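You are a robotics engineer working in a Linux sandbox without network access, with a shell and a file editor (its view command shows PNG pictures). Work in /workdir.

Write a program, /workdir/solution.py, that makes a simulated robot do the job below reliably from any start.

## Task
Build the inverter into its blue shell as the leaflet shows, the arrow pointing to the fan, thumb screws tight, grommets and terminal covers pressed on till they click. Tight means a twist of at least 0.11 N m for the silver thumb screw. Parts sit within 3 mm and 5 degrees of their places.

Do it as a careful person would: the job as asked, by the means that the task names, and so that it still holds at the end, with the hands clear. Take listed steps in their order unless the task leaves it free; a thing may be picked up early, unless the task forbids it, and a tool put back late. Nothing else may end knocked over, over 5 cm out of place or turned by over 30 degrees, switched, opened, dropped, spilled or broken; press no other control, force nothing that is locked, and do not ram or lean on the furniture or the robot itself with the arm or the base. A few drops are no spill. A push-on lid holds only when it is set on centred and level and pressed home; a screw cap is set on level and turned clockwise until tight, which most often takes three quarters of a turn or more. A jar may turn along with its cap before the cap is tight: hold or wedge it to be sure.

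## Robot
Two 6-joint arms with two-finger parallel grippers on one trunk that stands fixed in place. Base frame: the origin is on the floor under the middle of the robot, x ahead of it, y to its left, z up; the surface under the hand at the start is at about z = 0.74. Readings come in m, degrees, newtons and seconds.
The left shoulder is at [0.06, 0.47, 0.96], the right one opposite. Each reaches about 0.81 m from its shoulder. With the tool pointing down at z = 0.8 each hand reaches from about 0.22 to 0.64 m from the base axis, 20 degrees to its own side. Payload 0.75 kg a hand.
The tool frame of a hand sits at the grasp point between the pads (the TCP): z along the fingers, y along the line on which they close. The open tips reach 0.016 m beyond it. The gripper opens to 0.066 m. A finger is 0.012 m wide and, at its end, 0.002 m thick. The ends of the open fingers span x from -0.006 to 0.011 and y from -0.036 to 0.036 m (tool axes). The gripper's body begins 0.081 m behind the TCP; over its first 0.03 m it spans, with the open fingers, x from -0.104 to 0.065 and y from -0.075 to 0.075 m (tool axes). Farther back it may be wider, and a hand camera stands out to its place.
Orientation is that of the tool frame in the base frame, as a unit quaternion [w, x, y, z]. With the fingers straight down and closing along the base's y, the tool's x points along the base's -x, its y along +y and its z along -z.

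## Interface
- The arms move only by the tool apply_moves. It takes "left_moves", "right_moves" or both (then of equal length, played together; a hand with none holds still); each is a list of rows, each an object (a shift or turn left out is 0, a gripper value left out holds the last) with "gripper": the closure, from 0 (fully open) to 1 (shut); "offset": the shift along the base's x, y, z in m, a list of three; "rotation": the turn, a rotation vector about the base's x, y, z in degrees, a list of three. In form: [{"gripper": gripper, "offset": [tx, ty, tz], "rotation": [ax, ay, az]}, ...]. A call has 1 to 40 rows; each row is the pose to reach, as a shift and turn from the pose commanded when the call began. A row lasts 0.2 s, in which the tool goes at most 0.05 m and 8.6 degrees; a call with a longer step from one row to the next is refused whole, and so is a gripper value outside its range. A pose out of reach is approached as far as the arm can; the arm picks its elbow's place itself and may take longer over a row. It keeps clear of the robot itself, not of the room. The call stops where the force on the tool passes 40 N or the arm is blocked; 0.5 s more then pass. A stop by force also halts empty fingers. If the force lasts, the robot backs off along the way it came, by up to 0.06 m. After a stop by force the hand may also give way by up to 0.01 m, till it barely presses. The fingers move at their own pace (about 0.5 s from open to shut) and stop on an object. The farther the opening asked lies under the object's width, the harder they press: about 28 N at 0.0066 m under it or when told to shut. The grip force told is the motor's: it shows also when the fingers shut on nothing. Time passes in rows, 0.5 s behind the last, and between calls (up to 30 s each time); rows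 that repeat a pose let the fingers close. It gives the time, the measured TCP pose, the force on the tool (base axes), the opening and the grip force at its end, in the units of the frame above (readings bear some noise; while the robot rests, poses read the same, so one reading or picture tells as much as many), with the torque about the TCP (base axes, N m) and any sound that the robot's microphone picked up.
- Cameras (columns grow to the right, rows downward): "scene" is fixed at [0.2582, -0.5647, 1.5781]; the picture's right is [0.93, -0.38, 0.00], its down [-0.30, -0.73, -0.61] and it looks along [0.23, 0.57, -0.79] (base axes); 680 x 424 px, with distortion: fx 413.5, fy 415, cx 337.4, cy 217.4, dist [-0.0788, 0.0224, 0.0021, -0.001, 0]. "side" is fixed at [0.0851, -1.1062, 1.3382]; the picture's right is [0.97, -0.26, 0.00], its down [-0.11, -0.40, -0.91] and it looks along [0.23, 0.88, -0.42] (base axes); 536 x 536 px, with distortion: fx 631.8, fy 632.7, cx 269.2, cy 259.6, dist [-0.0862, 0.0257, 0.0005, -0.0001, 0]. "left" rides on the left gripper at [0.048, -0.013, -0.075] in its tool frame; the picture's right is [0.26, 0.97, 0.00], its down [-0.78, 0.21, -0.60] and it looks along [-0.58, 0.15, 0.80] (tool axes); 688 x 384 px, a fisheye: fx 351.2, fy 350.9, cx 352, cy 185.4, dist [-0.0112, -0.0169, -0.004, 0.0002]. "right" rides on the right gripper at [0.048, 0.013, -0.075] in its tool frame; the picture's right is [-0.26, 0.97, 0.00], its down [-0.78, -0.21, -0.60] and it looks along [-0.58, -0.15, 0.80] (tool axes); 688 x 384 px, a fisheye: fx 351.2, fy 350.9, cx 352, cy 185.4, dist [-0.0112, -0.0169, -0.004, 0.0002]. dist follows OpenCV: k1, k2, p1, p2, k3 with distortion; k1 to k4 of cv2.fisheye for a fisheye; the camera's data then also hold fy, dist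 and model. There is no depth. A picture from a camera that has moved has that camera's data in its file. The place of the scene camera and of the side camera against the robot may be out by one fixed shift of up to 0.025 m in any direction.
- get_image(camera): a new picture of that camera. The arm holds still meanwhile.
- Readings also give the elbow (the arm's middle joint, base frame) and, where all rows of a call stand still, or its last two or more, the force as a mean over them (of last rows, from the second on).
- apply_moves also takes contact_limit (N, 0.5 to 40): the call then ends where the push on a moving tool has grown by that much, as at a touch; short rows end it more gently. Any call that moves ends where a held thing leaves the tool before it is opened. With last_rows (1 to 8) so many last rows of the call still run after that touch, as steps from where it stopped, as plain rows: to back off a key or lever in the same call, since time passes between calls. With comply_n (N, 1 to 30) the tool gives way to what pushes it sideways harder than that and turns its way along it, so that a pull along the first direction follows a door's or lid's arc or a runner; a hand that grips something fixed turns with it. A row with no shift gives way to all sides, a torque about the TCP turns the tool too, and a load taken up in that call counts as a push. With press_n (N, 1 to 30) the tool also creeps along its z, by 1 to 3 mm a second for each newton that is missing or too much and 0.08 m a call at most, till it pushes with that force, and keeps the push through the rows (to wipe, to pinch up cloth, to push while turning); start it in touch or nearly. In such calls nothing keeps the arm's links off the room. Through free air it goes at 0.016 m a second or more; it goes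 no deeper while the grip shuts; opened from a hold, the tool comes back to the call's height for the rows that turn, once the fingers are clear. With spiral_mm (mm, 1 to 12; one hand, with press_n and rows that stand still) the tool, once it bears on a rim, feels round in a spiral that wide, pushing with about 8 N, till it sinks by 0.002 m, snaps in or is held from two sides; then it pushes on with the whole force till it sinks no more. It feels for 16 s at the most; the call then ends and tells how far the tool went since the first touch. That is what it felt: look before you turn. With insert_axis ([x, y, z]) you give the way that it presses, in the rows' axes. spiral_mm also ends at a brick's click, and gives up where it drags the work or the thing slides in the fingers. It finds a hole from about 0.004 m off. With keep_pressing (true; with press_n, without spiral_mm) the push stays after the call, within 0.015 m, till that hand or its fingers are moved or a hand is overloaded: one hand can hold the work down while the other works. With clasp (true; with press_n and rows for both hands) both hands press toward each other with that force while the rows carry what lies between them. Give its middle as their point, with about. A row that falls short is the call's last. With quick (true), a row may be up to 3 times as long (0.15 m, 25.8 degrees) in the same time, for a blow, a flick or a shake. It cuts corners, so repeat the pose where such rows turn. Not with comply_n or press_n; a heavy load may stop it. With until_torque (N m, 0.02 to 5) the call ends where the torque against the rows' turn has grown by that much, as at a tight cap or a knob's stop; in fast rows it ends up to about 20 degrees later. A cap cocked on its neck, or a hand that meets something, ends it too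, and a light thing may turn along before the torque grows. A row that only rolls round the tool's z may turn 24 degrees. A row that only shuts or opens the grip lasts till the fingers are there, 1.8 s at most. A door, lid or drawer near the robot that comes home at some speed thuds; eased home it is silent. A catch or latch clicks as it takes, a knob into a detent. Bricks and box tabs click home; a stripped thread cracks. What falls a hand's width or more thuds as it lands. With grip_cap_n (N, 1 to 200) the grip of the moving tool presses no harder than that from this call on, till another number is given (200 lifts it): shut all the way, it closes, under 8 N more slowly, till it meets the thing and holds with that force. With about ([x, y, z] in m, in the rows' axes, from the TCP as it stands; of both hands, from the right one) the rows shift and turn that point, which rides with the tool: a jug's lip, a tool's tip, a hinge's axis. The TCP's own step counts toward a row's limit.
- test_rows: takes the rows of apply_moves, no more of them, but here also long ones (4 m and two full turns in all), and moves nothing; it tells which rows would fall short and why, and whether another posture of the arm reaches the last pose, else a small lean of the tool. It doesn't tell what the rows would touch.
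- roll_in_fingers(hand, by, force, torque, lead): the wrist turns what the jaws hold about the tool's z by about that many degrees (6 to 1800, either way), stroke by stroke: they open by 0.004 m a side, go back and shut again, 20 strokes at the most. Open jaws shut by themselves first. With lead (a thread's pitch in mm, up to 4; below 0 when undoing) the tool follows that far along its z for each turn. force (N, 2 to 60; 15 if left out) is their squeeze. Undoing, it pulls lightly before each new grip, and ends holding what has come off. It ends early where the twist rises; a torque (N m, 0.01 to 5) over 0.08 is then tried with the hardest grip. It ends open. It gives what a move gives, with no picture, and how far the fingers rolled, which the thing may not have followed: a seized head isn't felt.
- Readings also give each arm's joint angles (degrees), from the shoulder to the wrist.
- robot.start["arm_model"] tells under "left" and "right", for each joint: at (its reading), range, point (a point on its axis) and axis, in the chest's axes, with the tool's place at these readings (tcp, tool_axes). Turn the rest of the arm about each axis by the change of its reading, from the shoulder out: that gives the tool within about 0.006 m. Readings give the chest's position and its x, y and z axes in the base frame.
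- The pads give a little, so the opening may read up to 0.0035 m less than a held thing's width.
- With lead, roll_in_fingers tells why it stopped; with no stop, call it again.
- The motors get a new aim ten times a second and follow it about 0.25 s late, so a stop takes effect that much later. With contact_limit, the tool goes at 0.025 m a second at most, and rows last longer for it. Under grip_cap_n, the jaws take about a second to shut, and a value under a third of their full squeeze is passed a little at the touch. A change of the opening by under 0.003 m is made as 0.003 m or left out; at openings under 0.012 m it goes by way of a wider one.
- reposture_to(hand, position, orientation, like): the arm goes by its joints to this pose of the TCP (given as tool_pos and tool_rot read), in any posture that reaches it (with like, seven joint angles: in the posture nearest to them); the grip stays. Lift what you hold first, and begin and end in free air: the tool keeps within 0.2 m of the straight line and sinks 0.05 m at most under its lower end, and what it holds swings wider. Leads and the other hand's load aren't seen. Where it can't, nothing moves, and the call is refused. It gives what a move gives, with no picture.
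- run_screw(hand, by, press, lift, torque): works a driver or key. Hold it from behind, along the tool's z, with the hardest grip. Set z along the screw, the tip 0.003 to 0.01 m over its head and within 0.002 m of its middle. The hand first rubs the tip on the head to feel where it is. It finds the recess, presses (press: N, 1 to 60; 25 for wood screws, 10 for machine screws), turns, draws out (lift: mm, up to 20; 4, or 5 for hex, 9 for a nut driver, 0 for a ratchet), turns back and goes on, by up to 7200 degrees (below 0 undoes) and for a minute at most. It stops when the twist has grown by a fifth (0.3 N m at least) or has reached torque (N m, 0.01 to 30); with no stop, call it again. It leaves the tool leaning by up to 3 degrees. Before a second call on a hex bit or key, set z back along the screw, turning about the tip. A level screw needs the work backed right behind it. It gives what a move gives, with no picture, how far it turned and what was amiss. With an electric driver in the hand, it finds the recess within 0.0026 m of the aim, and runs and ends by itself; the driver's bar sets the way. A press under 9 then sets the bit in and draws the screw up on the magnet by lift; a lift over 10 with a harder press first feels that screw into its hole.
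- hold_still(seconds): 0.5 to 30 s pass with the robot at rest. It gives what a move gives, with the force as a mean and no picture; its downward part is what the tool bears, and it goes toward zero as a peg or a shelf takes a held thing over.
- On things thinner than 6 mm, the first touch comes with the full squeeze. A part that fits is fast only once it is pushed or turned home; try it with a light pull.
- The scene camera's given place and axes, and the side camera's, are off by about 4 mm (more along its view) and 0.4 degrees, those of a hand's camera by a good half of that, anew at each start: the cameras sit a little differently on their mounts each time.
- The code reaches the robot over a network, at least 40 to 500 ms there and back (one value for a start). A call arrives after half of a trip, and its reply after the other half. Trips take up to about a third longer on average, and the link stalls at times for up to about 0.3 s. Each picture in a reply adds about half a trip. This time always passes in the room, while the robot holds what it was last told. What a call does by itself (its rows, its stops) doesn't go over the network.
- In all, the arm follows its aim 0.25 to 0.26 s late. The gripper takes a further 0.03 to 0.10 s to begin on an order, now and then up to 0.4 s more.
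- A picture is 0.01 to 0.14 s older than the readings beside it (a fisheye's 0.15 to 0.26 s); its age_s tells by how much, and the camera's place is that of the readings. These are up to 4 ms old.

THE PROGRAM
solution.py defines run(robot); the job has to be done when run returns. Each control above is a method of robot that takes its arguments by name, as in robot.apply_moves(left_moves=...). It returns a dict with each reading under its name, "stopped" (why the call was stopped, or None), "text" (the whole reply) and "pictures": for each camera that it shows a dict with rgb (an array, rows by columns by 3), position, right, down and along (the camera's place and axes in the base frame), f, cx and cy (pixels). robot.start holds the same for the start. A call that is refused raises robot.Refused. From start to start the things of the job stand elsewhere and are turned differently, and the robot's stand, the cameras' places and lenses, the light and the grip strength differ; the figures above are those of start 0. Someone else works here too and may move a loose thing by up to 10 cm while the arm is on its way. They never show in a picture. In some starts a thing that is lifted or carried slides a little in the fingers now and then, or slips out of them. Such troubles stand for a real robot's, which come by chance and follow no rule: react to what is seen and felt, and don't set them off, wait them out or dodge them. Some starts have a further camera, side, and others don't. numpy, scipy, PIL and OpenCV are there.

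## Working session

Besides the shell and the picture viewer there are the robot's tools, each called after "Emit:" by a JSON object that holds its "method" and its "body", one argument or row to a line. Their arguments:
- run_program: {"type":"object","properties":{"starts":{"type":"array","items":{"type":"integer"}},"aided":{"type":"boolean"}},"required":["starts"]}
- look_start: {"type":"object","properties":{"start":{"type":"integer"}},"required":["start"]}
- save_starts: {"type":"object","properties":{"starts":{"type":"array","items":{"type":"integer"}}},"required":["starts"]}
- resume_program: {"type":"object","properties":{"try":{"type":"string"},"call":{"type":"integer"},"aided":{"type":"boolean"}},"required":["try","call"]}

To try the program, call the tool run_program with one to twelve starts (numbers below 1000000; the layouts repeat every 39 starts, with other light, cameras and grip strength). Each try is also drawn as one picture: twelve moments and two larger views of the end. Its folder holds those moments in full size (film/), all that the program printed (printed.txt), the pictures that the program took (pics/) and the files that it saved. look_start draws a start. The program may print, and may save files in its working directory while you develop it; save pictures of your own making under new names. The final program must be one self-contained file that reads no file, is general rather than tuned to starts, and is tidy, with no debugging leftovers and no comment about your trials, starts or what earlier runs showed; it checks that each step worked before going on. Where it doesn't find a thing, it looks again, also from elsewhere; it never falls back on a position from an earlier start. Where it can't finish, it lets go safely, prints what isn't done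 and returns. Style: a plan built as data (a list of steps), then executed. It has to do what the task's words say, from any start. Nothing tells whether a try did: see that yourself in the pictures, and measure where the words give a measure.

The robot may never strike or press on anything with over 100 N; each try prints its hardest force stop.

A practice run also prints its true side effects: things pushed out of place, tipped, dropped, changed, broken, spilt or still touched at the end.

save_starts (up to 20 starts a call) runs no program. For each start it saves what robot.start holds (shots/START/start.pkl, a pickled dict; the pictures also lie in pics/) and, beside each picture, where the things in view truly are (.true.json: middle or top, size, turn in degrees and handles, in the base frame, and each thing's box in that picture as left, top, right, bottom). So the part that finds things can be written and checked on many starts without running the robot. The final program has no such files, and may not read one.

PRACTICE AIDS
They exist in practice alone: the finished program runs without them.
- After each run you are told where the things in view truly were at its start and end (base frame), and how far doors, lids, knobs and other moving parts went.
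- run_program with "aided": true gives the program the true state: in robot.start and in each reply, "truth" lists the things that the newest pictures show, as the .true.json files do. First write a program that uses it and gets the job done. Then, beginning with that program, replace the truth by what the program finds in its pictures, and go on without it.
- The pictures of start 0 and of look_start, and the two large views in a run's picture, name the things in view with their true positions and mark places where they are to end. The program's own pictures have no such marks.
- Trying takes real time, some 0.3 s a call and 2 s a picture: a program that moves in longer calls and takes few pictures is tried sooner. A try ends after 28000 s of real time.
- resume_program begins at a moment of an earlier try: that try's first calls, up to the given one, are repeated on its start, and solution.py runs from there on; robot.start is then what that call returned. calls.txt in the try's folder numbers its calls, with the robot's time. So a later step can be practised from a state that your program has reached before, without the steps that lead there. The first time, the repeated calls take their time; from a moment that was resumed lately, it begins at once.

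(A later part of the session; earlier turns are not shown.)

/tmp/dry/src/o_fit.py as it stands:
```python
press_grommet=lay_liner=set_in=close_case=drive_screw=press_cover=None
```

```bash
cd /workdir && cat src/n_skill.py
```

```text
# ---------------------------------------------------------------- picking up and putting down

TIPS = pose(PINCH) @ turn(X, 180)
SHORT = 0.0025  # how far above an entry a part is lined up


def sight(cell, arm, thing):
    """Observe a thing that ought to be in view, and give it up for lost if it is not."""
    view = cell.observe(arm, thing)
    glinting = thing.kind is SCREW and thing.rest and thing.rest.lying and Chart(thing.pose[:3, 3], 0.005, MM).share([view], "silver").mean() > 0.5
    if not (glinting or set(cell.riders(thing)) & set(view.fits)):
        thing.lose()
        raise Trouble("the %s is not where it was" % thing.name)


def close_in(cell, leg):
    """Bring the open fingers round a thing and shut them."""
    arm, thing, grasp = leg.arm, leg.thing, leg.grasp
    thing.respin(inv(thing.pose) @ leg.pick if thing.kind.sides > 1 else np.eye(4))

    def goal(short):
        return thing.pose @ grasp.T @ shift(z=-short)

    planned = goal(0)
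    cell.attempt = arm, planned
    cell.travel(arm, goal(0.04), grasp.opening)
    for short, pace in ((0.015, 0.025), (0, 0.006)):
        sight(cell, arm, thing)
        if max(np.divide(gap_between(planned, goal(0)), (0.012, 14))) > 1:
            raise Trouble("the %s lies otherwise than it seemed" % thing.name)
        arm.glide(goal(short), pace=pace, free=short > 0)
    near = arm.settle(goal(0) @ TIPS, TIPS, (1.0, 1.0, 0.6 if grasp.width < 2 or thing.kind is PAD else 0.8, 1.5, 1.5, 1.5), tries=8) < 7
    if near:
        arm.grip(0)
    if not (near and holds(arm, grasp)):
        arm.grip(grasp.opening)
        arm.draw_back(0.04)
        thing.loosen(thing.play())
        raise Trouble("the fingers did not shut on the %s as they should" % thing.name)


def holds(arm, grasp):
    return min(grasp.width - 2, 0.85 * grasp.width - 1) < arm.gap < grasp.width + 1.2 if grasp.width else arm.gap > 2


def grasped(leg):
    """A part's pose in the tool frame once the fingers have shut on it and drawn it between them."""
    pinch = leg.grasp.T @ pose(PINCH)
    slid = twist(inv(leg.thing.pose @ pinch) @ leg.arm.tool.pose @ pose(PINCH)) * (1, 0, 1, 0, 1, 0)
    return pose(PINCH) @ inv(untwist(slid)) @ inv(pinch)


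def pick(cell, leg):
    """Take hold of a thing and lift it."""
    close_in(cell, leg)
    arm, thing, held = leg.arm, leg.thing, grasped(leg)
    spread = doubt([2, 0.4, 2], [1, 1.2, 1]) if thing.kind is SCREW else doubt([1.2, 0.4, 1.2], [1.5, 3, 1.5])
    thing.put(arm.tool, held, carried(inv(held) @ pose(PINCH), spread))
    arm.load, arm.leg, arm.busy, thing.haunts = thing, leg, True, [thing.middle]
    arm.glide(pose(thing.kind.rise * Z if thing.rest else 0.03 * thing.pose[:3, 2]) @ arm.tool.pose, pace=0.012, free=False)
    if thing.kind.small:
        arm.draw_back(0.02)
    check_load(cell, arm)


def check_load(cell, arm, *doubted, alone=False):
    """Observe, and make sure that the hand still holds its part. The liner is too thin to show in the fingers' gap."""
    thing = arm.load
    view = cell.observe(arm, *doubted, only=[thing] * alone)
    gone = thing.kind is LINER and thing not in view.fits and np.percentile(Chart(thing.middle, 0.025, MM).share([view], "pale"), 80) < 0.4
    if gone or not holds(arm, arm.leg.grasp):
        arm.drop()
        raise Trouble("the %s has left the fingers" % thing.name)
    return view


class Berth:
    """A held part and the place that it is going to. The z of `upright`, in the part's frame, is the way out of that place."""

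    def __init__(self, cell, leg):
        self.cell, self.arm, self.thing, self.site, self.lean = cell, leg.arm, leg.thing, leg.site, np.eye(4)
        self.host, self.entry, self.place, self.opening = leg.site.host, leg.site.entry, leg.place, leg.grasp.opening
        self.leg, self.clicked = leg, False
        self.upright = pose(R=(self.host.pose @ self.place)[:3, :3].T) if leg.site.rest and leg.site.rest.lying else np.eye(4)

    @property
    def lead(self):
        return self.thing.T @ self.upright @ self.entry.lead

    @property
    def target(self):
        return self.host.pose @ self.place @ self.upright

    @property
    def axis(self):
        return self.target[:3, 2]

    @property
    def off(self):
        """The part's twist from its place."""
        return twist(inv(self.target @ self.lean) @ self.thing.pose @ self.upright)

    def goal(self, height):
        """The tool's pose with the part that far out of its place."""
        return self.target @ shift(z=height) @ self.lean @ inv(self.thing.T @ self.upright)

    def look(self):
        """Measure the load, and what is round it unless that would upset the aim at a hole."""
        return check_load(self.cell, self.arm, self.cell.one(LOWER), alone=self.entry.hole is not None)

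    def approach(self):
        self.cell.attempt = self.arm, self.goal(0)
        self.cell.travel(self.arm, self.goal(self.entry.heights[0] + self.entry.hover))
        case = self.cell.one(LOWER)
        miss = check_load(self.cell, self.arm, case).missed.get(case)
        if self.site.seat is not None and miss and miss.seen > 100 and miss.cover < 0.22:
            raise Trouble("the case is not where it was")

    def find_hole(self, view):
        """The pose of the mouth of the entry's hole, if that shows in a picture."""
        fit = fit_shape(view, self.entry.hole, self.host.pose @ self.place, doubt([2, 2, 0.01], 0.01), (10, 6, 4, 2, 2))
        return fit.T @ pose(self.entry.hole.middle) if fit.cover > 0.7 else None

    def touch_down(self):
        """Stand the part's tip beside the entry's hole, which tells how far it stands out of the fingers."""
        arm, belief, hole = self.arm, self.cell.belief, self.entry.hole
        top = (hole.middle - self.entry.lead[:3, 3])[2] if hole else self.entry.heights[0]
        self.lean = pose(0.006 * self.place[0, :3])
        arm.glide(self.goal(top + 0.005), pace=0.012)
        last = np.inf
        for height in top + np.arange(1, -10, -2) * MM:
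            arm.glide(self.goal(height), pace=0.003, free=False)
            sunk, last = last - self.off[2], self.off[2]
            if last > height + 0.003 and sunk < 0.0008:
                slope = self.thing.slope(self.host)[2:3]
                belief.learn(slope, slope @ belief.P @ slope.T + (0.2 * MM) ** 2, [top - last], 0)
                arm.glide(self.goal(top + 0.008), pace=0.004, free=False)
                return
        raise Trouble("the %s meets nothing where it should" % self.thing.name)

    def aim(self):
        """Look at the entry's hole from where the hand does not hide it, and move the place to where it shows."""
        arm, thing = self.arm, self.thing
        over = self.goal(self.entry.heights[0] + 0.014)
        round_it = apply(self.host.pose @ self.place, self.entry.hole.rim * (2, 2, 1))

        def shows(T):
            camera = inv(T @ arm.camera.T)
            return in_sight(last, apply(camera, round_it), [(last.fingers, camera @ T), (thing.shape, camera @ T @ thing.T)]).all()

        last, steps = arm.view, sorted(itertools.product(np.arange(-24, 25, 4) * MM, repeat=2), key=norm)
        arm.glide(next(filter(shows, (pose((*step, 0)) @ over for step in steps)), over), pace=0.012)
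        view = check_load(self.cell, arm, self.cell.one(LOWER))
        if thing not in view.fits or angle_between((arm.leg.grasp.T @ thing.T)[:3, 2], Z) > 8:
            raise Trouble("the %s has turned in the fingers" % thing.name)
        mouth = self.find_hole(view)
        if mouth is None:
            raise Trouble("the hole for the %s is not to be seen" % thing.name)
        if self.site.seat is not None:
            bore = find_bore(view, mouth, (self.host.pose @ self.site.seat)[:3, 3])
            mouth = mouth @ pose(bore * min(1.0, 0.5 + 0.3 * MM / (norm(bore) + 1e-6)))
        self.place = inv(self.host.pose) @ mouth @ pose(-self.entry.hole.middle)

    def enter(self, height):
        """Line the part up over a height at which it may catch, and take it a little way past."""
        arm = self.arm
        arm.glide(self.goal(height + 0.006), pace=0.012, free=height == self.entry.heights[0])
        if self.off[2] > height + 0.016:
            self.back_out()
            raise Trouble("something is in the way of the %s" % self.thing.name)
        for _ in range(1 + (self.site.entry is not FLAT_ENTRY)):
            self.look()
            arm.settle(self.goal(height) @ self.lead, self.lead, self.entry.slack, SHORT)
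        arm.advance(self.lead, min(SHORT + 0.003, self.off[2] + 0.001))

    def rub(self, force, reach):
        self.arm.rub(self.goal(self.off[2] - 0.0015), self.lead, force, reach * MM)

    def sink(self, depth):
        """Ease the part down to a height, rubbing it free where it catches. Tells whether it got there."""
        rubs, stride = 0, 0.003
        for _ in range(15):
            height = max(depth, self.off[2] - stride)
            if self.off[2] > max(depth, 0) + 0.001:
                self.arm.glide(self.goal(height), pace=0.003, free=False)
            if height > depth and self.off[2] < height + stride / 2:
                stride = 0.008
                continue
            if height == depth or rubs % 2:
                self.look()
            if self.off[2] < max(depth, 0) + (0.0012 + 0.0004 * min(rubs, 3) if self.entry.rubs else 0.0035):
                return True
            if rubs == len(self.entry.rubs):
                break
            self.rub(*self.entry.rubs[rubs])
            rubs, stride = rubs + 1, 0.004
        return False

    def back_out(self):
        self.arm.glide(self.goal(self.entry.heights[0] + 0.012), pace=0.006, free=False)

    def work_in(self, depth):
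        """Take the part past each height at which it may catch, and down to a depth.

        The tip of a small part is hidden from the camera, so it is also tried to either side along the fingers' faces.
        """
        heights = self.entry.heights
        for aside in (0, 1.1, -1.1, 0, 2.2, -2.2) if self.thing.kind.small else (0, 0, 0):
            self.lean = shift(y=aside * MM)
            if self.entry.hole:
                self.aim()
            for height, stop in zip(heights, [h + 0.006 for h in heights[1:]] + [depth]):
                self.enter(height)
                if not self.sink(stop):
                    break
            else:
                return
            self.back_out()
        raise Trouble("the %s does not go in" % self.thing.name)

    def insert(self, depth=-0.001):
        self.approach()
        self.work_in(depth)

    def release(self, opening=None):
        """Open the fingers, and take the part to stay where it is, or to drop flat if it leans."""
        arm, thing, rest = self.arm, self.thing, self.site.rest
        arm.relax()
        arm.grip(opening or self.opening)
        arm.unload()
        if rest:
            thing.lie(self.host.pose @ self.place, rest, *((3, 5) if self.host is self.cell.bench else (1, 1)))
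        else:
            off = self.off * ((0, 0, self.off[2] > 0, 0, 0, 0) if thing.kind.small else (0.5, 0.5, 0, 0, 0, 0.5))
            thing.put(self.host, self.place @ untwist(off * (self.lean[2, 2] == 1)), 0)
            thing.loosen(thing.play())
        thing.rest, thing.seat, self.lean = rest, self.site.seat, np.eye(4)
        self.cell.one(LOWER).loosen(self.cell.one(LOWER).leeway([0.7, 0.7, 0], [0, 0, 0.4]))

    def let_go(self, opening=None):
        self.release(opening)
        self.arm.draw_back(0.035)

    def seen(self):
        """Whether the part shows about where it was let go, from here or else from other sides."""
        cell, thing = self.cell, self.thing
        view = cell.observe(self.arm, thing)
        for astray in (0, 1):
            if thing not in view.fits:
                thing.loosen(astray * thing.leeway([3, 3, 5], 5))
                view = cell.look_at(thing.middle, 0.14 + 0.8 * thing.shape.radius, thing, unlike=view)
        return thing in view.fits

    def confirm(self):
        if not self.seen():
            self.thing.lose()
            raise Trouble("the %s is not to be seen in its place" % self.thing.name)

    @property
    def home(self):
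        """Whether the part is believed to sit in its place."""
        if self.thing.kind.small:
            return abs(self.off[2]) < (0.003 if self.thing.kind is SCREW else 0.0013)
        return norm(self.off[:3] * (1, 1, 0.8)) < 0.0028 and np.degrees(norm(self.off[3:])) < 4.5


def anchored(leg):
    """The leg with its place told in the frame of the site's host, so that it follows what is learnt of the host."""
    return leg._replace(place=inv(leg.site.host.pose) @ leg.place)


def put_down(cell, leg):
    """Leave a held part at a site where it rests. One that may roll is looked for anew."""
    berth = Berth(cell, leg)
    berth.insert()
    berth.let_go()
    if leg.site.rest.lying or not berth.seen():
        leg.thing.lose()
        if not seek(cell, leg.thing):
            raise Trouble("the %s is nowhere to be seen" % leg.thing.name)


def shift_part(cell, leg):
    leg = anchored(leg)
    pick(cell, leg)
    put_down(cell, leg)


def fetch(cell, step):
    """Get a part for a step into the hand that can build it in, by way of other sites if need be. Returns the last leg."""
    parts, host, case = loose(cell, step.kind), cell.one(step.host), cell.one(LOWER)
    for _ in range(8):
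        sites = resting_sites(cell, parts)
        goals = [Site(host.pose @ (seat if host is case else inv(host.seat) @ seat), np.inf, host, step.entry, None, seat)
                 for seat in free_seats(cell, step)]
        prices = np.r_[np.full(len(sites), np.inf), finishing(cell, step, np.array([goal.T for goal in goals]))]
        _, legs = Relay(cell, parts, sites + goals, step.slants).way(prices)
        if not legs:
            if not (step.kind.small and any(set_aside(cell, part, case.pose[None], True) for part in parts)):
                break
        elif len(legs) == 1:
            leg = anchored(legs[0])
            pick(cell, leg)
            return leg
        elif blocking := [t for t in strewn(cell) if step.kind is UPPER and under(t.middle[None], legs[0].place[None], 0.025).any()]:
            if not set_aside(cell, blocking[0], np.array([case.pose, legs[0].place])):
                break
        else:
            shift_part(cell, legs[0])
            parts = [legs[0].thing]
    raise NoWay("there is no way to bring the %s" % step.kind.name)


def rough_grasps(cell, thing):
    """The best few rough grasps on a thing that lies on its side where no proper grasp can be had."""
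    if not (thing.rest and thing.rest.lying) or np.isfinite(Relay(cell, [thing], []).holds(vetted=True)).any():
        return []
    costs = Relay(cell, [thing], [], grasps=thing.kind.rough_grasps).holds(vetted=True).min(axis=0)
    return [thing.kind.rough_grasps[k] for k in np.argsort(costs)[:8] if np.isfinite(costs[k])]


def set_aside(cell, thing, sweep, roughly=False):
    """Take a small part out of the way of the case, best to where both hands reach it. Tells whether there was a way."""
    sites = [site for site in resting_sites(cell, [thing]) if not roughly or site.rest.lying]
    grasps = rough_grasps(cell, thing) if roughly else thing.kind.grasps
    if not (sites and grasps):
        return False
    points, proper = np.array([site.T[:3, 3] for site in sites]), Relay(cell, [thing], sites)
    reach = np.minimum(np.minimum.reduceat(proper.cost.min(axis=2), proper.first)[1:], 3).sum(axis=1) / 2
    prices = proper.fees[1:] + np.where([site.host is cell.bench for site in sites], 3 + reach + under(points, sweep, 0.07).any(axis=0), 0)
    prices[in_the_way(cell, points, sweep).any(axis=0)] = np.inf
    _, legs = (Relay(cell, [thing], sites, grasps=grasps) if roughly else proper).way(prices)
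    if legs:
        shift_part(cell, legs[0])
    return bool(legs) or not roughly and set_aside(cell, thing, sweep, True)


def locate_case(cell):
    """Look at the whole case. Its edges alone do not tell if it has shifted far along itself."""
    case = cell.one(LOWER)
    view, riders = cell.look_at(case.middle, 0.25, case), cell.riders(case)
    rests = [case.rest._replace(T=turn(Z, heading(case.pose[:3, 0]) + angle), turns=1) for angle in range(-24, 25, 6)]
    if found := match([view], joined(riders), rests, case.middle, cell.scenery(riders)[:-1]):
        old, new = (fit_shape(view, case.shape, T, doubt([6, 6, 0.3], [0.15, 0.15, 5]), (20, 14, 10, 6, 4, 2, 2)) for T in (case.pose, found.T))
        if new.cover > old.cover and max(np.divide(gap_between(new.T, case.pose), (0.006, 5))) > 1:
            case.lie(levelled(new.T), case.rest, 3, 3)
            cell.measure_in(view, riders, [case])
    if not set(riders) & set(view.fits):
        case.lose()
        raise Trouble("the case is not where it was")


def slide(cell, move):
    """Drag the case along the bench."""
    arm, case = move.leg.arm, move.leg.thing
    close_in(cell, move.leg)
    try:
        for stop in [*move.sweep[3:-2:3], move.leg.place, move.leg.place]:
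            if max(np.divide(gap_between(case.pose, stop), (0.005, 4))) > 1:
                hold = inv(case.pose) @ arm.tool.pose
                pull = arm.yielding(3.5 * unit((stop @ hold - arm.tool.pose)[:3, 3]), PINCH)
                arm.play([aim + pull for aim in arm.aims_for(arm.line(stop @ hold, 0.012))[:-1]])
                arm.relax()
                case.lie(levelled(arm.tool.pose @ inv(hold)), case.rest, 3, 3)
                cell.observe(arm, case)
    finally:
        arm.grip(move.leg.grasp.opening)
        case.loosen(case.leeway([1.5, 1.5, 0], [0, 0, 1]))
        arm.draw_back(0.05)
    locate_case(cell)


def stand_case(cell, stances, steps):
    """Move the case, as far as that helps, to where the hands reach what comes next. Small parts are kept clear of it."""
    case, stuck, trifles = cell.one(LOWER), [], 0
    for _ in range(20):
        move = stances.move(steps, stuck)
        trifles += bool(move and strides(case.pose, move.leg.place) < 0.15)
        if trifles > 2 and move and strides(case.pose, move.leg.place) < 0.15:
            move = None
        sweep = move.sweep if move else case.pose[None]
        later = [t for t in strewn(cell) if move or t.kind is not steps[0].kind]
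        blocking = [t for t in later if t not in stuck and in_the_way(cell, t.middle[None], sweep).any()]
        if blocking:
            stuck += [] if set_aside(cell, blocking[0], sweep) else blocking[:1]
        elif move is None:
            return
        elif move.leg.site.entry:
            shift_part(cell, move.leg)
        else:
            slide(cell, move)
```

```bash
cd /workdir && cat src/o_fit.py src/p_plan.py src/q_run.py
```

```text
# ---------------------------------------------------------------- building parts in

LINER_LEAN = shift(y=-0.034) @ turn(X, 6) @ shift(y=0.034)  # leaves room for a finger between the liner and the wall
GRIP_PUSH, POKE_PUSH = 25, 60  # N, as asked for; a part slips in the fingers beyond the first
LID_HOLE = Face(2.6, 0, hole=True)
HEAD = shift(z=0.01) @ turn(X, 180)
STROKE, LAST_STROKE = 280, 100  # degrees
FIRM, TIGHT = 0.05, 0.125  # N m: the rise of the twist that ends a stroke, and what a screw must bear
PITCH = 0.5 * MM


def set_in(berth):
    berth.insert()
    berth.let_go()


def slide_in(berth):
    """There is little room for the fingers to open beside the board."""
    berth.insert()
    berth.let_go(berth.leg.grasp.width + 8)


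def check_fit(berth):
    """A part that does not sit right counts as loose again."""
    berth.confirm()
    if not berth.home:
        berth.thing.seat = None
        raise Trouble("the %s does not sit right" % berth.thing.name)


def lay_liner(berth):
    berth.lean = LINER_LEAN
    berth.approach()
    berth.enter(berth.entry.heights[0])
    berth.arm.glide(berth.goal(0), pace=0.003, free=False)
    berth.rub(1, 2)
    berth.let_go(5)


def check_liner(berth):
    berth.cell.look_at(berth.thing.middle, 0.2, berth.thing)
    berth.confirm()
    berth.thing.watched = False


def lid_offsets(cell):
    """How far the upper shell's holes lie off their posts at two opposite corners, in the case's axes."""
    case, offsets = cell.one(LOWER), []
    for a in (1, -1):
        for b in (a, -a, a):
            post = shift(a * 0.101, b * 0.0375, 0.0609)
            with suppress(Blind):
                view = cell.look_at((case.pose @ post)[:3, 3], 0.14, cell.one(UPPER))
                fit = fit_shape(view, LID_HOLE, case.pose @ post, doubt([2, 2, 0.01], 0.01), (10, 6, 4, 2, 2))
                if fit.cover > 0.7:
                    offsets.append(-find_bore(view, fit.T, (case.pose @ post)[:3, 3]))
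                    break
        else:
            raise Trouble("the upper shell's holes are not to be seen")
    return np.array(offsets)


def true_lid(berth):
    """Shift the upper shell until its holes are over the posts. From here on, both shells are measured as one."""
    cell, lid, case = berth.cell, berth.thing, berth.cell.one(LOWER)
    check_fit(berth)
    for allowed in (0.7, 0.8, 1.0, 1.2, 1.6):
        offsets = lid_offsets(cell)
        off = np.r_[offsets.mean(axis=0), 0, 0, (offsets[0] - offsets[1])[1] / 0.202]
        lid.put(case, untwist(off) @ berth.place, doubt([0.3, 0.3, 0.2], [0.3, 0.1, 0.15]))
        if np.linalg.norm(offsets, axis=1).max() < allowed * MM:
            break
        arm, grasp = berth.arm, berth.leg.grasp
        close_in(cell, berth.leg._replace(pick=lid.pose))
        try:
            lid.T = untwist(off) @ berth.place
            arm.settle(case.pose @ shift(z=0.001) @ berth.place, grasped(berth.leg), (0.3, 0.3, 1.0, 1.5, 0.4, 0.2), tries=12)
            arm.relax()
        finally:
            arm.grip(grasp.opening)
            arm.draw_back(0.035)
            lid.put(case, berth.place, lid.play())
    else:
        lid.seat = None
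        raise Trouble("the upper shell's holes are off the posts")
    lid.put(case, lid.T, doubt(0, 0))
    case.shape = joined([case, lid])
    for thing in cell.riders(cell.one(BOARD)) + [lid]:
        thing.watched = False


# ---- push fits

def steadying(berth, T, gap):
    """The cost of each grasp by which the other hand may hold the case by its fins. A push from above needs none."""
    cell, case = berth.cell, berth.cell.one(LOWER)
    if berth.axis[2] > 0.9:
        return np.zeros(1)
    scenery = cell.scenery() + [(shape, T) for shape, _ in hand(gap)]
    costs = reach_costs(cell, FIN_GRASPS, case.pose)[cell.arms.index(berth.arm.partner)]
    return np.array([cost + crowding(grasp, case.pose, scenery) if cost < NEVER else np.inf for grasp, cost in zip(FIN_GRASPS, costs)])


@contextmanager
def steadied(berth, T, gap):
    """Have the other hand hold the case if a push from the tool pose T would slide it. Yields how to brace it."""
    cell, helper, case, costs = berth.cell, berth.arm.partner, berth.cell.one(LOWER), steadying(berth, T, gap)
    if berth.axis[2] > 0.9:
        yield lambda force: None
        return
    if np.isinf(costs.min()):
        raise Trouble("the %s hand cannot hold the case" % helper.side)
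    grasp = FIN_GRASPS[costs.argmin()]
    close_in(cell, Leg(case, helper, grasp, case.pose, None, None))
    try:
        hold = helper.lead(helper.q, 0)
        yield lambda force: helper.play([hold + helper.yielding(0.8 * force * berth.axis - min(force, 10) * Z, PINCH)] * 2)
    finally:
        helper.relax()
        helper.grip(grasp.opening)
        helper.draw_back(0.04)


def press(berth, home, point, most, brace, highest=np.inf):
    """Push a point of the tool towards where it is in the pose `home`, harder and harder, until the part clicks.

    Tells whether it got below the height `highest`; if a light push does not do that, no harder one is tried.
    A part that gets far beyond its place has missed it.
    """
    arm, axis, lowest = berth.arm, berth.axis, -0.011

    def height():
        return axis @ (apply(arm.tool.pose, point) - apply(home, point))

    def push(force, rows):
        aim = arm.lead(arm.reach(pose(height() * axis) @ home), 0) + arm.yielding(-force * axis, point)
        arm.play(aim + arm.tremor(pose(point), 0.5 * MM, rows))

    with suppress(Stopped):
        for force in (8, *range(15, most + 1, 5)):
            brace(force)
            push(force, 4)
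            astray = height() < lowest or force > 8 and height() > highest
            if arm.clicked or arm.partner.clicked or astray or norm(arm.force) > 35:
                break
        for share in (0.5, 0):
            push(share * force, 0)
            brace(share * force)
    berth.clicked = arm.clicked or arm.partner.clicked
    return berth.clicked or lowest < height() < highest


def push_on(berth):
    """Line a part up, and push it on as far as the grip can."""
    mouth = berth.entry.heights[0]
    berth.approach()
    if berth.axis[2] > 0.9:
        berth.touch_down()
    berth.arm.clicked = berth.arm.partner.clicked = False
    with steadied(berth, berth.goal(0), berth.opening) as brace:
        for _ in range(2):
            berth.work_in(mouth - 0.0034)
            if press(berth, berth.goal(0), berth.lead[:3, 3], GRIP_PUSH, brace, mouth - MM):
                berth.release()
                break
            berth.back_out()
        else:
            raise Trouble("the %s does not go in" % berth.thing.name)
    berth.arm.draw_back(0.035)


def poke(berth):
    """Press on a part's end with the shut fingertips."""
    cell, thing = berth.cell, berth.thing
    places, ways = thing.kind.alike(berth.place), thing.kind.pokes
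    costs = reach_costs(cell, ways, berth.host.pose @ places)
    costs[:, 1 - cell.arms.index(berth.arm)] += 1 if berth.axis[2] > 0.9 else np.inf
    vetted = set()
    while (best := np.unravel_index(costs.argmin(), costs.shape)) not in vetted:
        vetted.add(best)
        at, way = berth.host.pose @ places[best[0]], ways[best[2]]
        costs[best] += crowding(way, at, cell.scenery([thing]), 0.02 * berth.axis)
        costs[best] += steadying(berth, at @ way.T, 0).min() / 2 if np.isfinite(costs[best]) else 0
    k, side, way = best
    arm, home = cell.arms[side], places[k] @ ways[way].T
    spot = inv(ways[way].T) @ shift(z=thing.kind.shape.high[2])

    def goal(short):
        return pose((berth.off[2] + short) * berth.axis) @ berth.host.pose @ home

    berth.arm, arm.busy = arm, True
    cell.travel(arm, goal(0.012) @ shift(z=-0.02), 0)
    with steadied(berth, goal(0), 0) as brace:
        sight(cell, arm, thing)
        arm.glide(goal(0.006), pace=0.012)
        cell.observe(arm, thing)
        arm.settle(goal(0) @ spot, spot, (1, 1, 1.2, 3, 3, 9), SHORT, tries=5)
        arm.advance(spot, SHORT + MM)
        press(berth, berth.host.pose @ home, spot[:3, 3], POKE_PUSH, brace)
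        arm.glide(pose(0.015 * berth.axis) @ arm.tool.pose, pace=0.006, free=False)
    thing.loosen(doubt([0, 0, 4], 0))
    arm.spoilt += [] if berth.clicked else [goal(0)]
    arm.unload()
    arm.draw_back(0.03)
    arm.grip(30)


def press_home(berth):
    """A part is home once it has clicked, or if three of the hardest pushes have left it in its place."""
    for _ in range(3):
        if not berth.clicked:
            poke(berth)
    if berth.clicked:
        berth.thing.put(berth.host, berth.place, doubt(0.3, [1, 1, 0]))
    berth.confirm()
    if not (berth.clicked or berth.home):
        raise Trouble("the %s has not clicked" % berth.thing.name)


# ---- screws

def wind(arm, angle):
    """Turn what the fingers hold clockwise, pressing down lightly. Tells whether it grew firm on the way."""
    start = arm.lead(arm.q, 0) + arm.yielding(-2 * Z, PINCH)
    arm.play([start])
    with suppress(Stopped):
        arm.play([start + arm.clockwise * angle] * 3, until_torque=FIRM)
    arm.relax()
    return not arm.aim_known


def bears_twist(arm):
    """Have the wrist try what the fingers hold with the full twist. Tells whether it stood that."""
    arm.read(arm.robot.roll_in_fingers(hand=arm.side, by=120, force=30, torque=TIGHT, lead=PITCH / MM))
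    arm.lose_aim()
    return "rose to the torque" in arm.reply["text"]


def take_head(berth, angle):
    """Wind the open hand back for a stroke, centre it on the screw and shut it. Returns how far it may turn."""
    arm = berth.arm
    arm.regain_aim()
    arm.play([np.r_[arm.aim[:5], -arm.chain.sense * angle / 2]] * 2)
    berth.cell.observe(arm)
    arm.settle(twirl(berth, arm.tool.pose) @ HEAD, HEAD, (0.7, 0.8, 0.8, 1.2, 1.2, 10), tries=6)
    arm.grip(0)
    if not holds(arm, TWIRL):
        raise Trouble("the fingers did not shut on the thumb screw")
    return angle / 2 - arm.chain.sense * arm.q[5]


def twirl(berth, like):
    """The tool's pose on the head of a screw in its post, turned about the vertical like another pose."""
    return pose(berth.thing.pose[:3, 3]) @ turn(Z, heading(like[:3, 0])) @ TWIRL.T


def stand_screw(berth):
    """Put a screw into its post, down to the thread."""
    berth.approach()
    berth.touch_down()
    berth.work_in(0.004)
    berth.let_go()


def tighten(berth):
    """Turn a screw, stroke by stroke, until it feels firm and then bears the full twist."""
    cell, screw, firm = berth.cell, berth.thing, False
    poses = spins(pose(screw.pose[:3, 3]), 6) @ TWIRL.T @ shift(z=-0.035)
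    costs = np.array([np.minimum(effort(arm, poses), NEVER) + np.isnan(arm.joints_for_all(poses)[:, 0]) for arm in cell.arms])
    side, k = np.unravel_index(costs.argmin(), costs.shape)
    arm = berth.arm = cell.arms[side]
    over = arm.reach(poses[k])
    cell.travel(arm, arm.pose_at(np.r_[over[:5], -arm.chain.sense * STROKE / 2]), TWIRL.opening)
    for short in (0.014, 0.002):
        view = cell.observe(arm, screw)
        if screw not in view.fits and berth.find_hole(view) is not None:
            screw.lose()
            raise Trouble("the thumb screw is not in its hole")
        arm.glide(twirl(berth, arm.tool.pose) @ shift(z=-short), pace=0.006)
    try:
        for _ in range(18):
            angle = take_head(berth, LAST_STROKE if firm else STROKE)
            if firm and bears_twist(arm):
                return
            firm = not firm and wind(arm, angle)
            arm.grip(TWIRL.opening)
            screw.T = screw.T @ shift(z=-np.clip(berth.off[2], 0, PITCH * angle / 360))
            screw.loosen(doubt([0.25, 0.25, 0.15], 0))
    finally:
        arm.grip(TWIRL.opening)
        arm.draw_back(0.035)
    raise Trouble("the thumb screw does not get tight")


# ---------------------------------------------------------------- the job

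@dataclass(eq=False)
class Step:
    """Fill each of the `seats` (poses in the lower shell's frame) with a part of a kind.

    `put` gets the held part into its seat; `secure` makes it fast and checks it.
    `host` is the part that it fits to; `slants` limits the grasp's tilt; `steadied` asks for the other hand on the case;
    `finish` is a grasp that has to be within reach in the seat afterwards. Just before the step, the case may be `light` enough
    to be lifted; `unsteady` is the cost of moving it then, for what lies loose on it.
    """
    text: str
    kind: Kind
    seats: list
    entry: Entry
    put: callable
    secure: callable
    host: Kind = LOWER
    slants: tuple = (-90, 90)
    steadied: bool = False
    finish: Grasp = None
    light: bool = False
    unsteady: float = 0

    @cached_property
    def fitting(self):
        """For each seat: the part's poses in it and the grasps that have room there, with the cost of their crowding."""
        ways = {id(seat): [(at, k, crowding(grasp, roomy(self.kind, at), built_before(self.kind), self.kind.rise * at[:3, 2]))
                           for at in self.kind.alike(seat)[:self.kind.sides:1 + self.kind.small] for k, grasp in enumerate(self.kind.grasps)
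                           if self.slants[0] <= slant(grasp) <= self.slants[1] and (at @ grasp.T)[2, 2] < -0.35] for seat in self.seats}
        return {key: [way for way in found if np.isfinite(way[2])] for key, found in ways.items()}


BOARD_SEAT = shift(z=0.0068)
FAN_SEAT, OUTLET_SEAT = shift(-0.1124, 0, 0.003) @ turn(Z, -90), shift(0.1124, 0, 0.003) @ turn(Z, 90)
END_ENTRY = Entry((0.0266,), 0.04, np.eye(4), (0.35, 0.7, 1.2, 1.5, 0.6, 0.8))
COVER_ENTRY = Entry((0.017,), 0.025, shift(z=-0.0095), (0.4, 0.4, 1.2, 1.5, 1.5, 9))
PLAN = [
    Step("press the grommets into the flanges", GROMMET, [shift(a * 0.07, b * 0.061, 0.0128) for a, b in CORNERS],
         Entry((0.0084,), 0.03, shift(z=-0.0127), (0.5, 0.5, 1.2, 2, 2, 9)), push_on, press_home, slants=(-30, 30), light=True),
    Step("lay the liner in the lower shell", LINER, [shift(z=0.003)],
         Entry((0.008,), 0.06, np.eye(4), (0.6, 0.8, 1.2, 1.5, 1, 0.8)), lay_liner, check_liner, light=True),
    Step("set the circuit board on the liner", BOARD, [BOARD_SEAT],
         Entry((0.023, 0.003), 0.045, np.eye(4), (0.5, 0.7, 1.2, 1, 0.6, 0.5)), set_in, check_fit, light=True),
    Step("lay the thermal pad on the heat sink", PAD, [BOARD_SEAT @ shift(-0.022, 0.0298, 0.049)],
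         Entry((0.0,), 0.03, np.eye(4), (0.7, 0.6, 1.2, 2, 1.5, 1.2)), set_in, check_fit, host=BOARD),
    Step("slide the fan end in at the arrow's head", FAN, [FAN_SEAT], END_ENTRY, slide_in, check_fit, unsteady=20),
    Step("slide the outlet end in", OUTLET, [OUTLET_SEAT], END_ENTRY, slide_in, check_fit, unsteady=20),
    Step("put the upper shell on", UPPER, [UPPER_SEAT],
         Entry((0.029, 0), 0.03, np.eye(4), (0.45, 0.35, 1.2, 1, 0.5, 0.25)), set_in, true_lid, unsteady=20),
    Step("screw the thumb screws tight", SCREW, [UPPER_SEAT @ shift(a * 0.101, b * 0.0375, 0.0385) for a, b in CORNERS],
         screw_entry(9.9, 2.6, 8.7), stand_screw, tighten, slants=(0, 55), finish=TWIRL, unsteady=15),
] + [
    Step("press the %s on" % kind.name, kind, [FAN_SEAT @ shift(x, -0.0185, 0.042) @ turn(X, 90)], COVER_ENTRY, push_on, press_home,
         host=FAN, steadied=True) for kind, x in ((RED_COVER, 0.0271), (BLACK_COVER, -0.0271))
]


def put_back(cell, arm):
    """Put down the part that a hand holds at the easiest site, or else where it was taken from."""
    leg, thing = arm.leg, arm.load
    relay = Relay(cell, [thing], resting_sites(cell, [thing], at_once=True), grasps=[leg.grasp._replace(T=inv(thing.T))])
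    origin = Site(leg.pick, 0, cell.bench, RACK_ENTRY, thing.rest or thing.kind.rests[0])
    for way in itertools.chain(relay.outlets(arm), [leg._replace(site=origin, place=leg.pick)]):
        with suppress(Trouble):
            put_down(cell, anchored(way))
        if arm.load is None:
            return
    arm.drop()


def clear_away(cell):
    """Get both hands empty and out of the way, as far as that can be done."""
    for arm in cell.arms:
        with suppress(Trouble, cell.robot.Refused):
            if arm.load:
                put_back(cell, arm)
        with suppress(Trouble, cell.robot.Refused):
            arm.busy = arm.load is not None
            cell.park(arm)


def find_lost(cell, step, sought):
    """Look for all that is lost; for what the step can do without, only once."""
    for thing in cell.things:
        needed = thing.kind in (step.kind, LOWER) or (thing.kind, step.kind) == (STRIP, SCREW)
        if thing.lost and thing.kind not in HOLDERS and (needed or thing not in sought) and not seek(cell, thing):
            sought.append(thing)
            if needed:
                raise Trouble("the %s is nowhere to be seen" % thing.name)


def carry_out(cell, stances, steps):
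    """Do the first of the steps. After a trouble the hands are cleared and the rest of the step is planned anew."""
    step, case, berth, troubles, sought = steps[0], cell.one(LOWER), None, 0, []
    while berth or free_seats(cell, step):
        try:
            if troubles and not case.lost:
                with suppress(Trouble):
                    locate_case(cell)
            find_lost(cell, step, sought)
            if berth is None or berth.thing.seat is None:
                stand_case(cell, stances, steps)
                berth = Berth(cell, fetch(cell, step))
                step.put(berth)
            step.secure(berth)
            berth = None
        except (Trouble, cell.robot.Refused) as trouble:
            troubles += 1
            if troubles > 5 + len(step.seats):
                raise
            print("Trying again to %s: %s." % (step.text, trouble))
            if isinstance(trouble, NoWay):
                stances.barred.append((step, case.pose))
            elif cell.attempt:
                cell.attempt[0].spoilt.append(cell.attempt[1])
            clear_away(cell)
            cell.attempt = None
    for arm in cell.arms:
        arm.spoilt.clear()


def run(robot):
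    cell, steps = Cell(robot), list(PLAN)
    try:
        calibrate(cell)
        survey(cell)
        stances = Stances(cell)
        while steps:
            carry_out(cell, stances, steps)
            print("Done:", steps.pop(0).text)
    except (Trouble, robot.Refused) as trouble:
        print("Giving up: %s." % trouble)
    clear_away(cell)
    for step in steps:
        print("Not done:", step.text)
```

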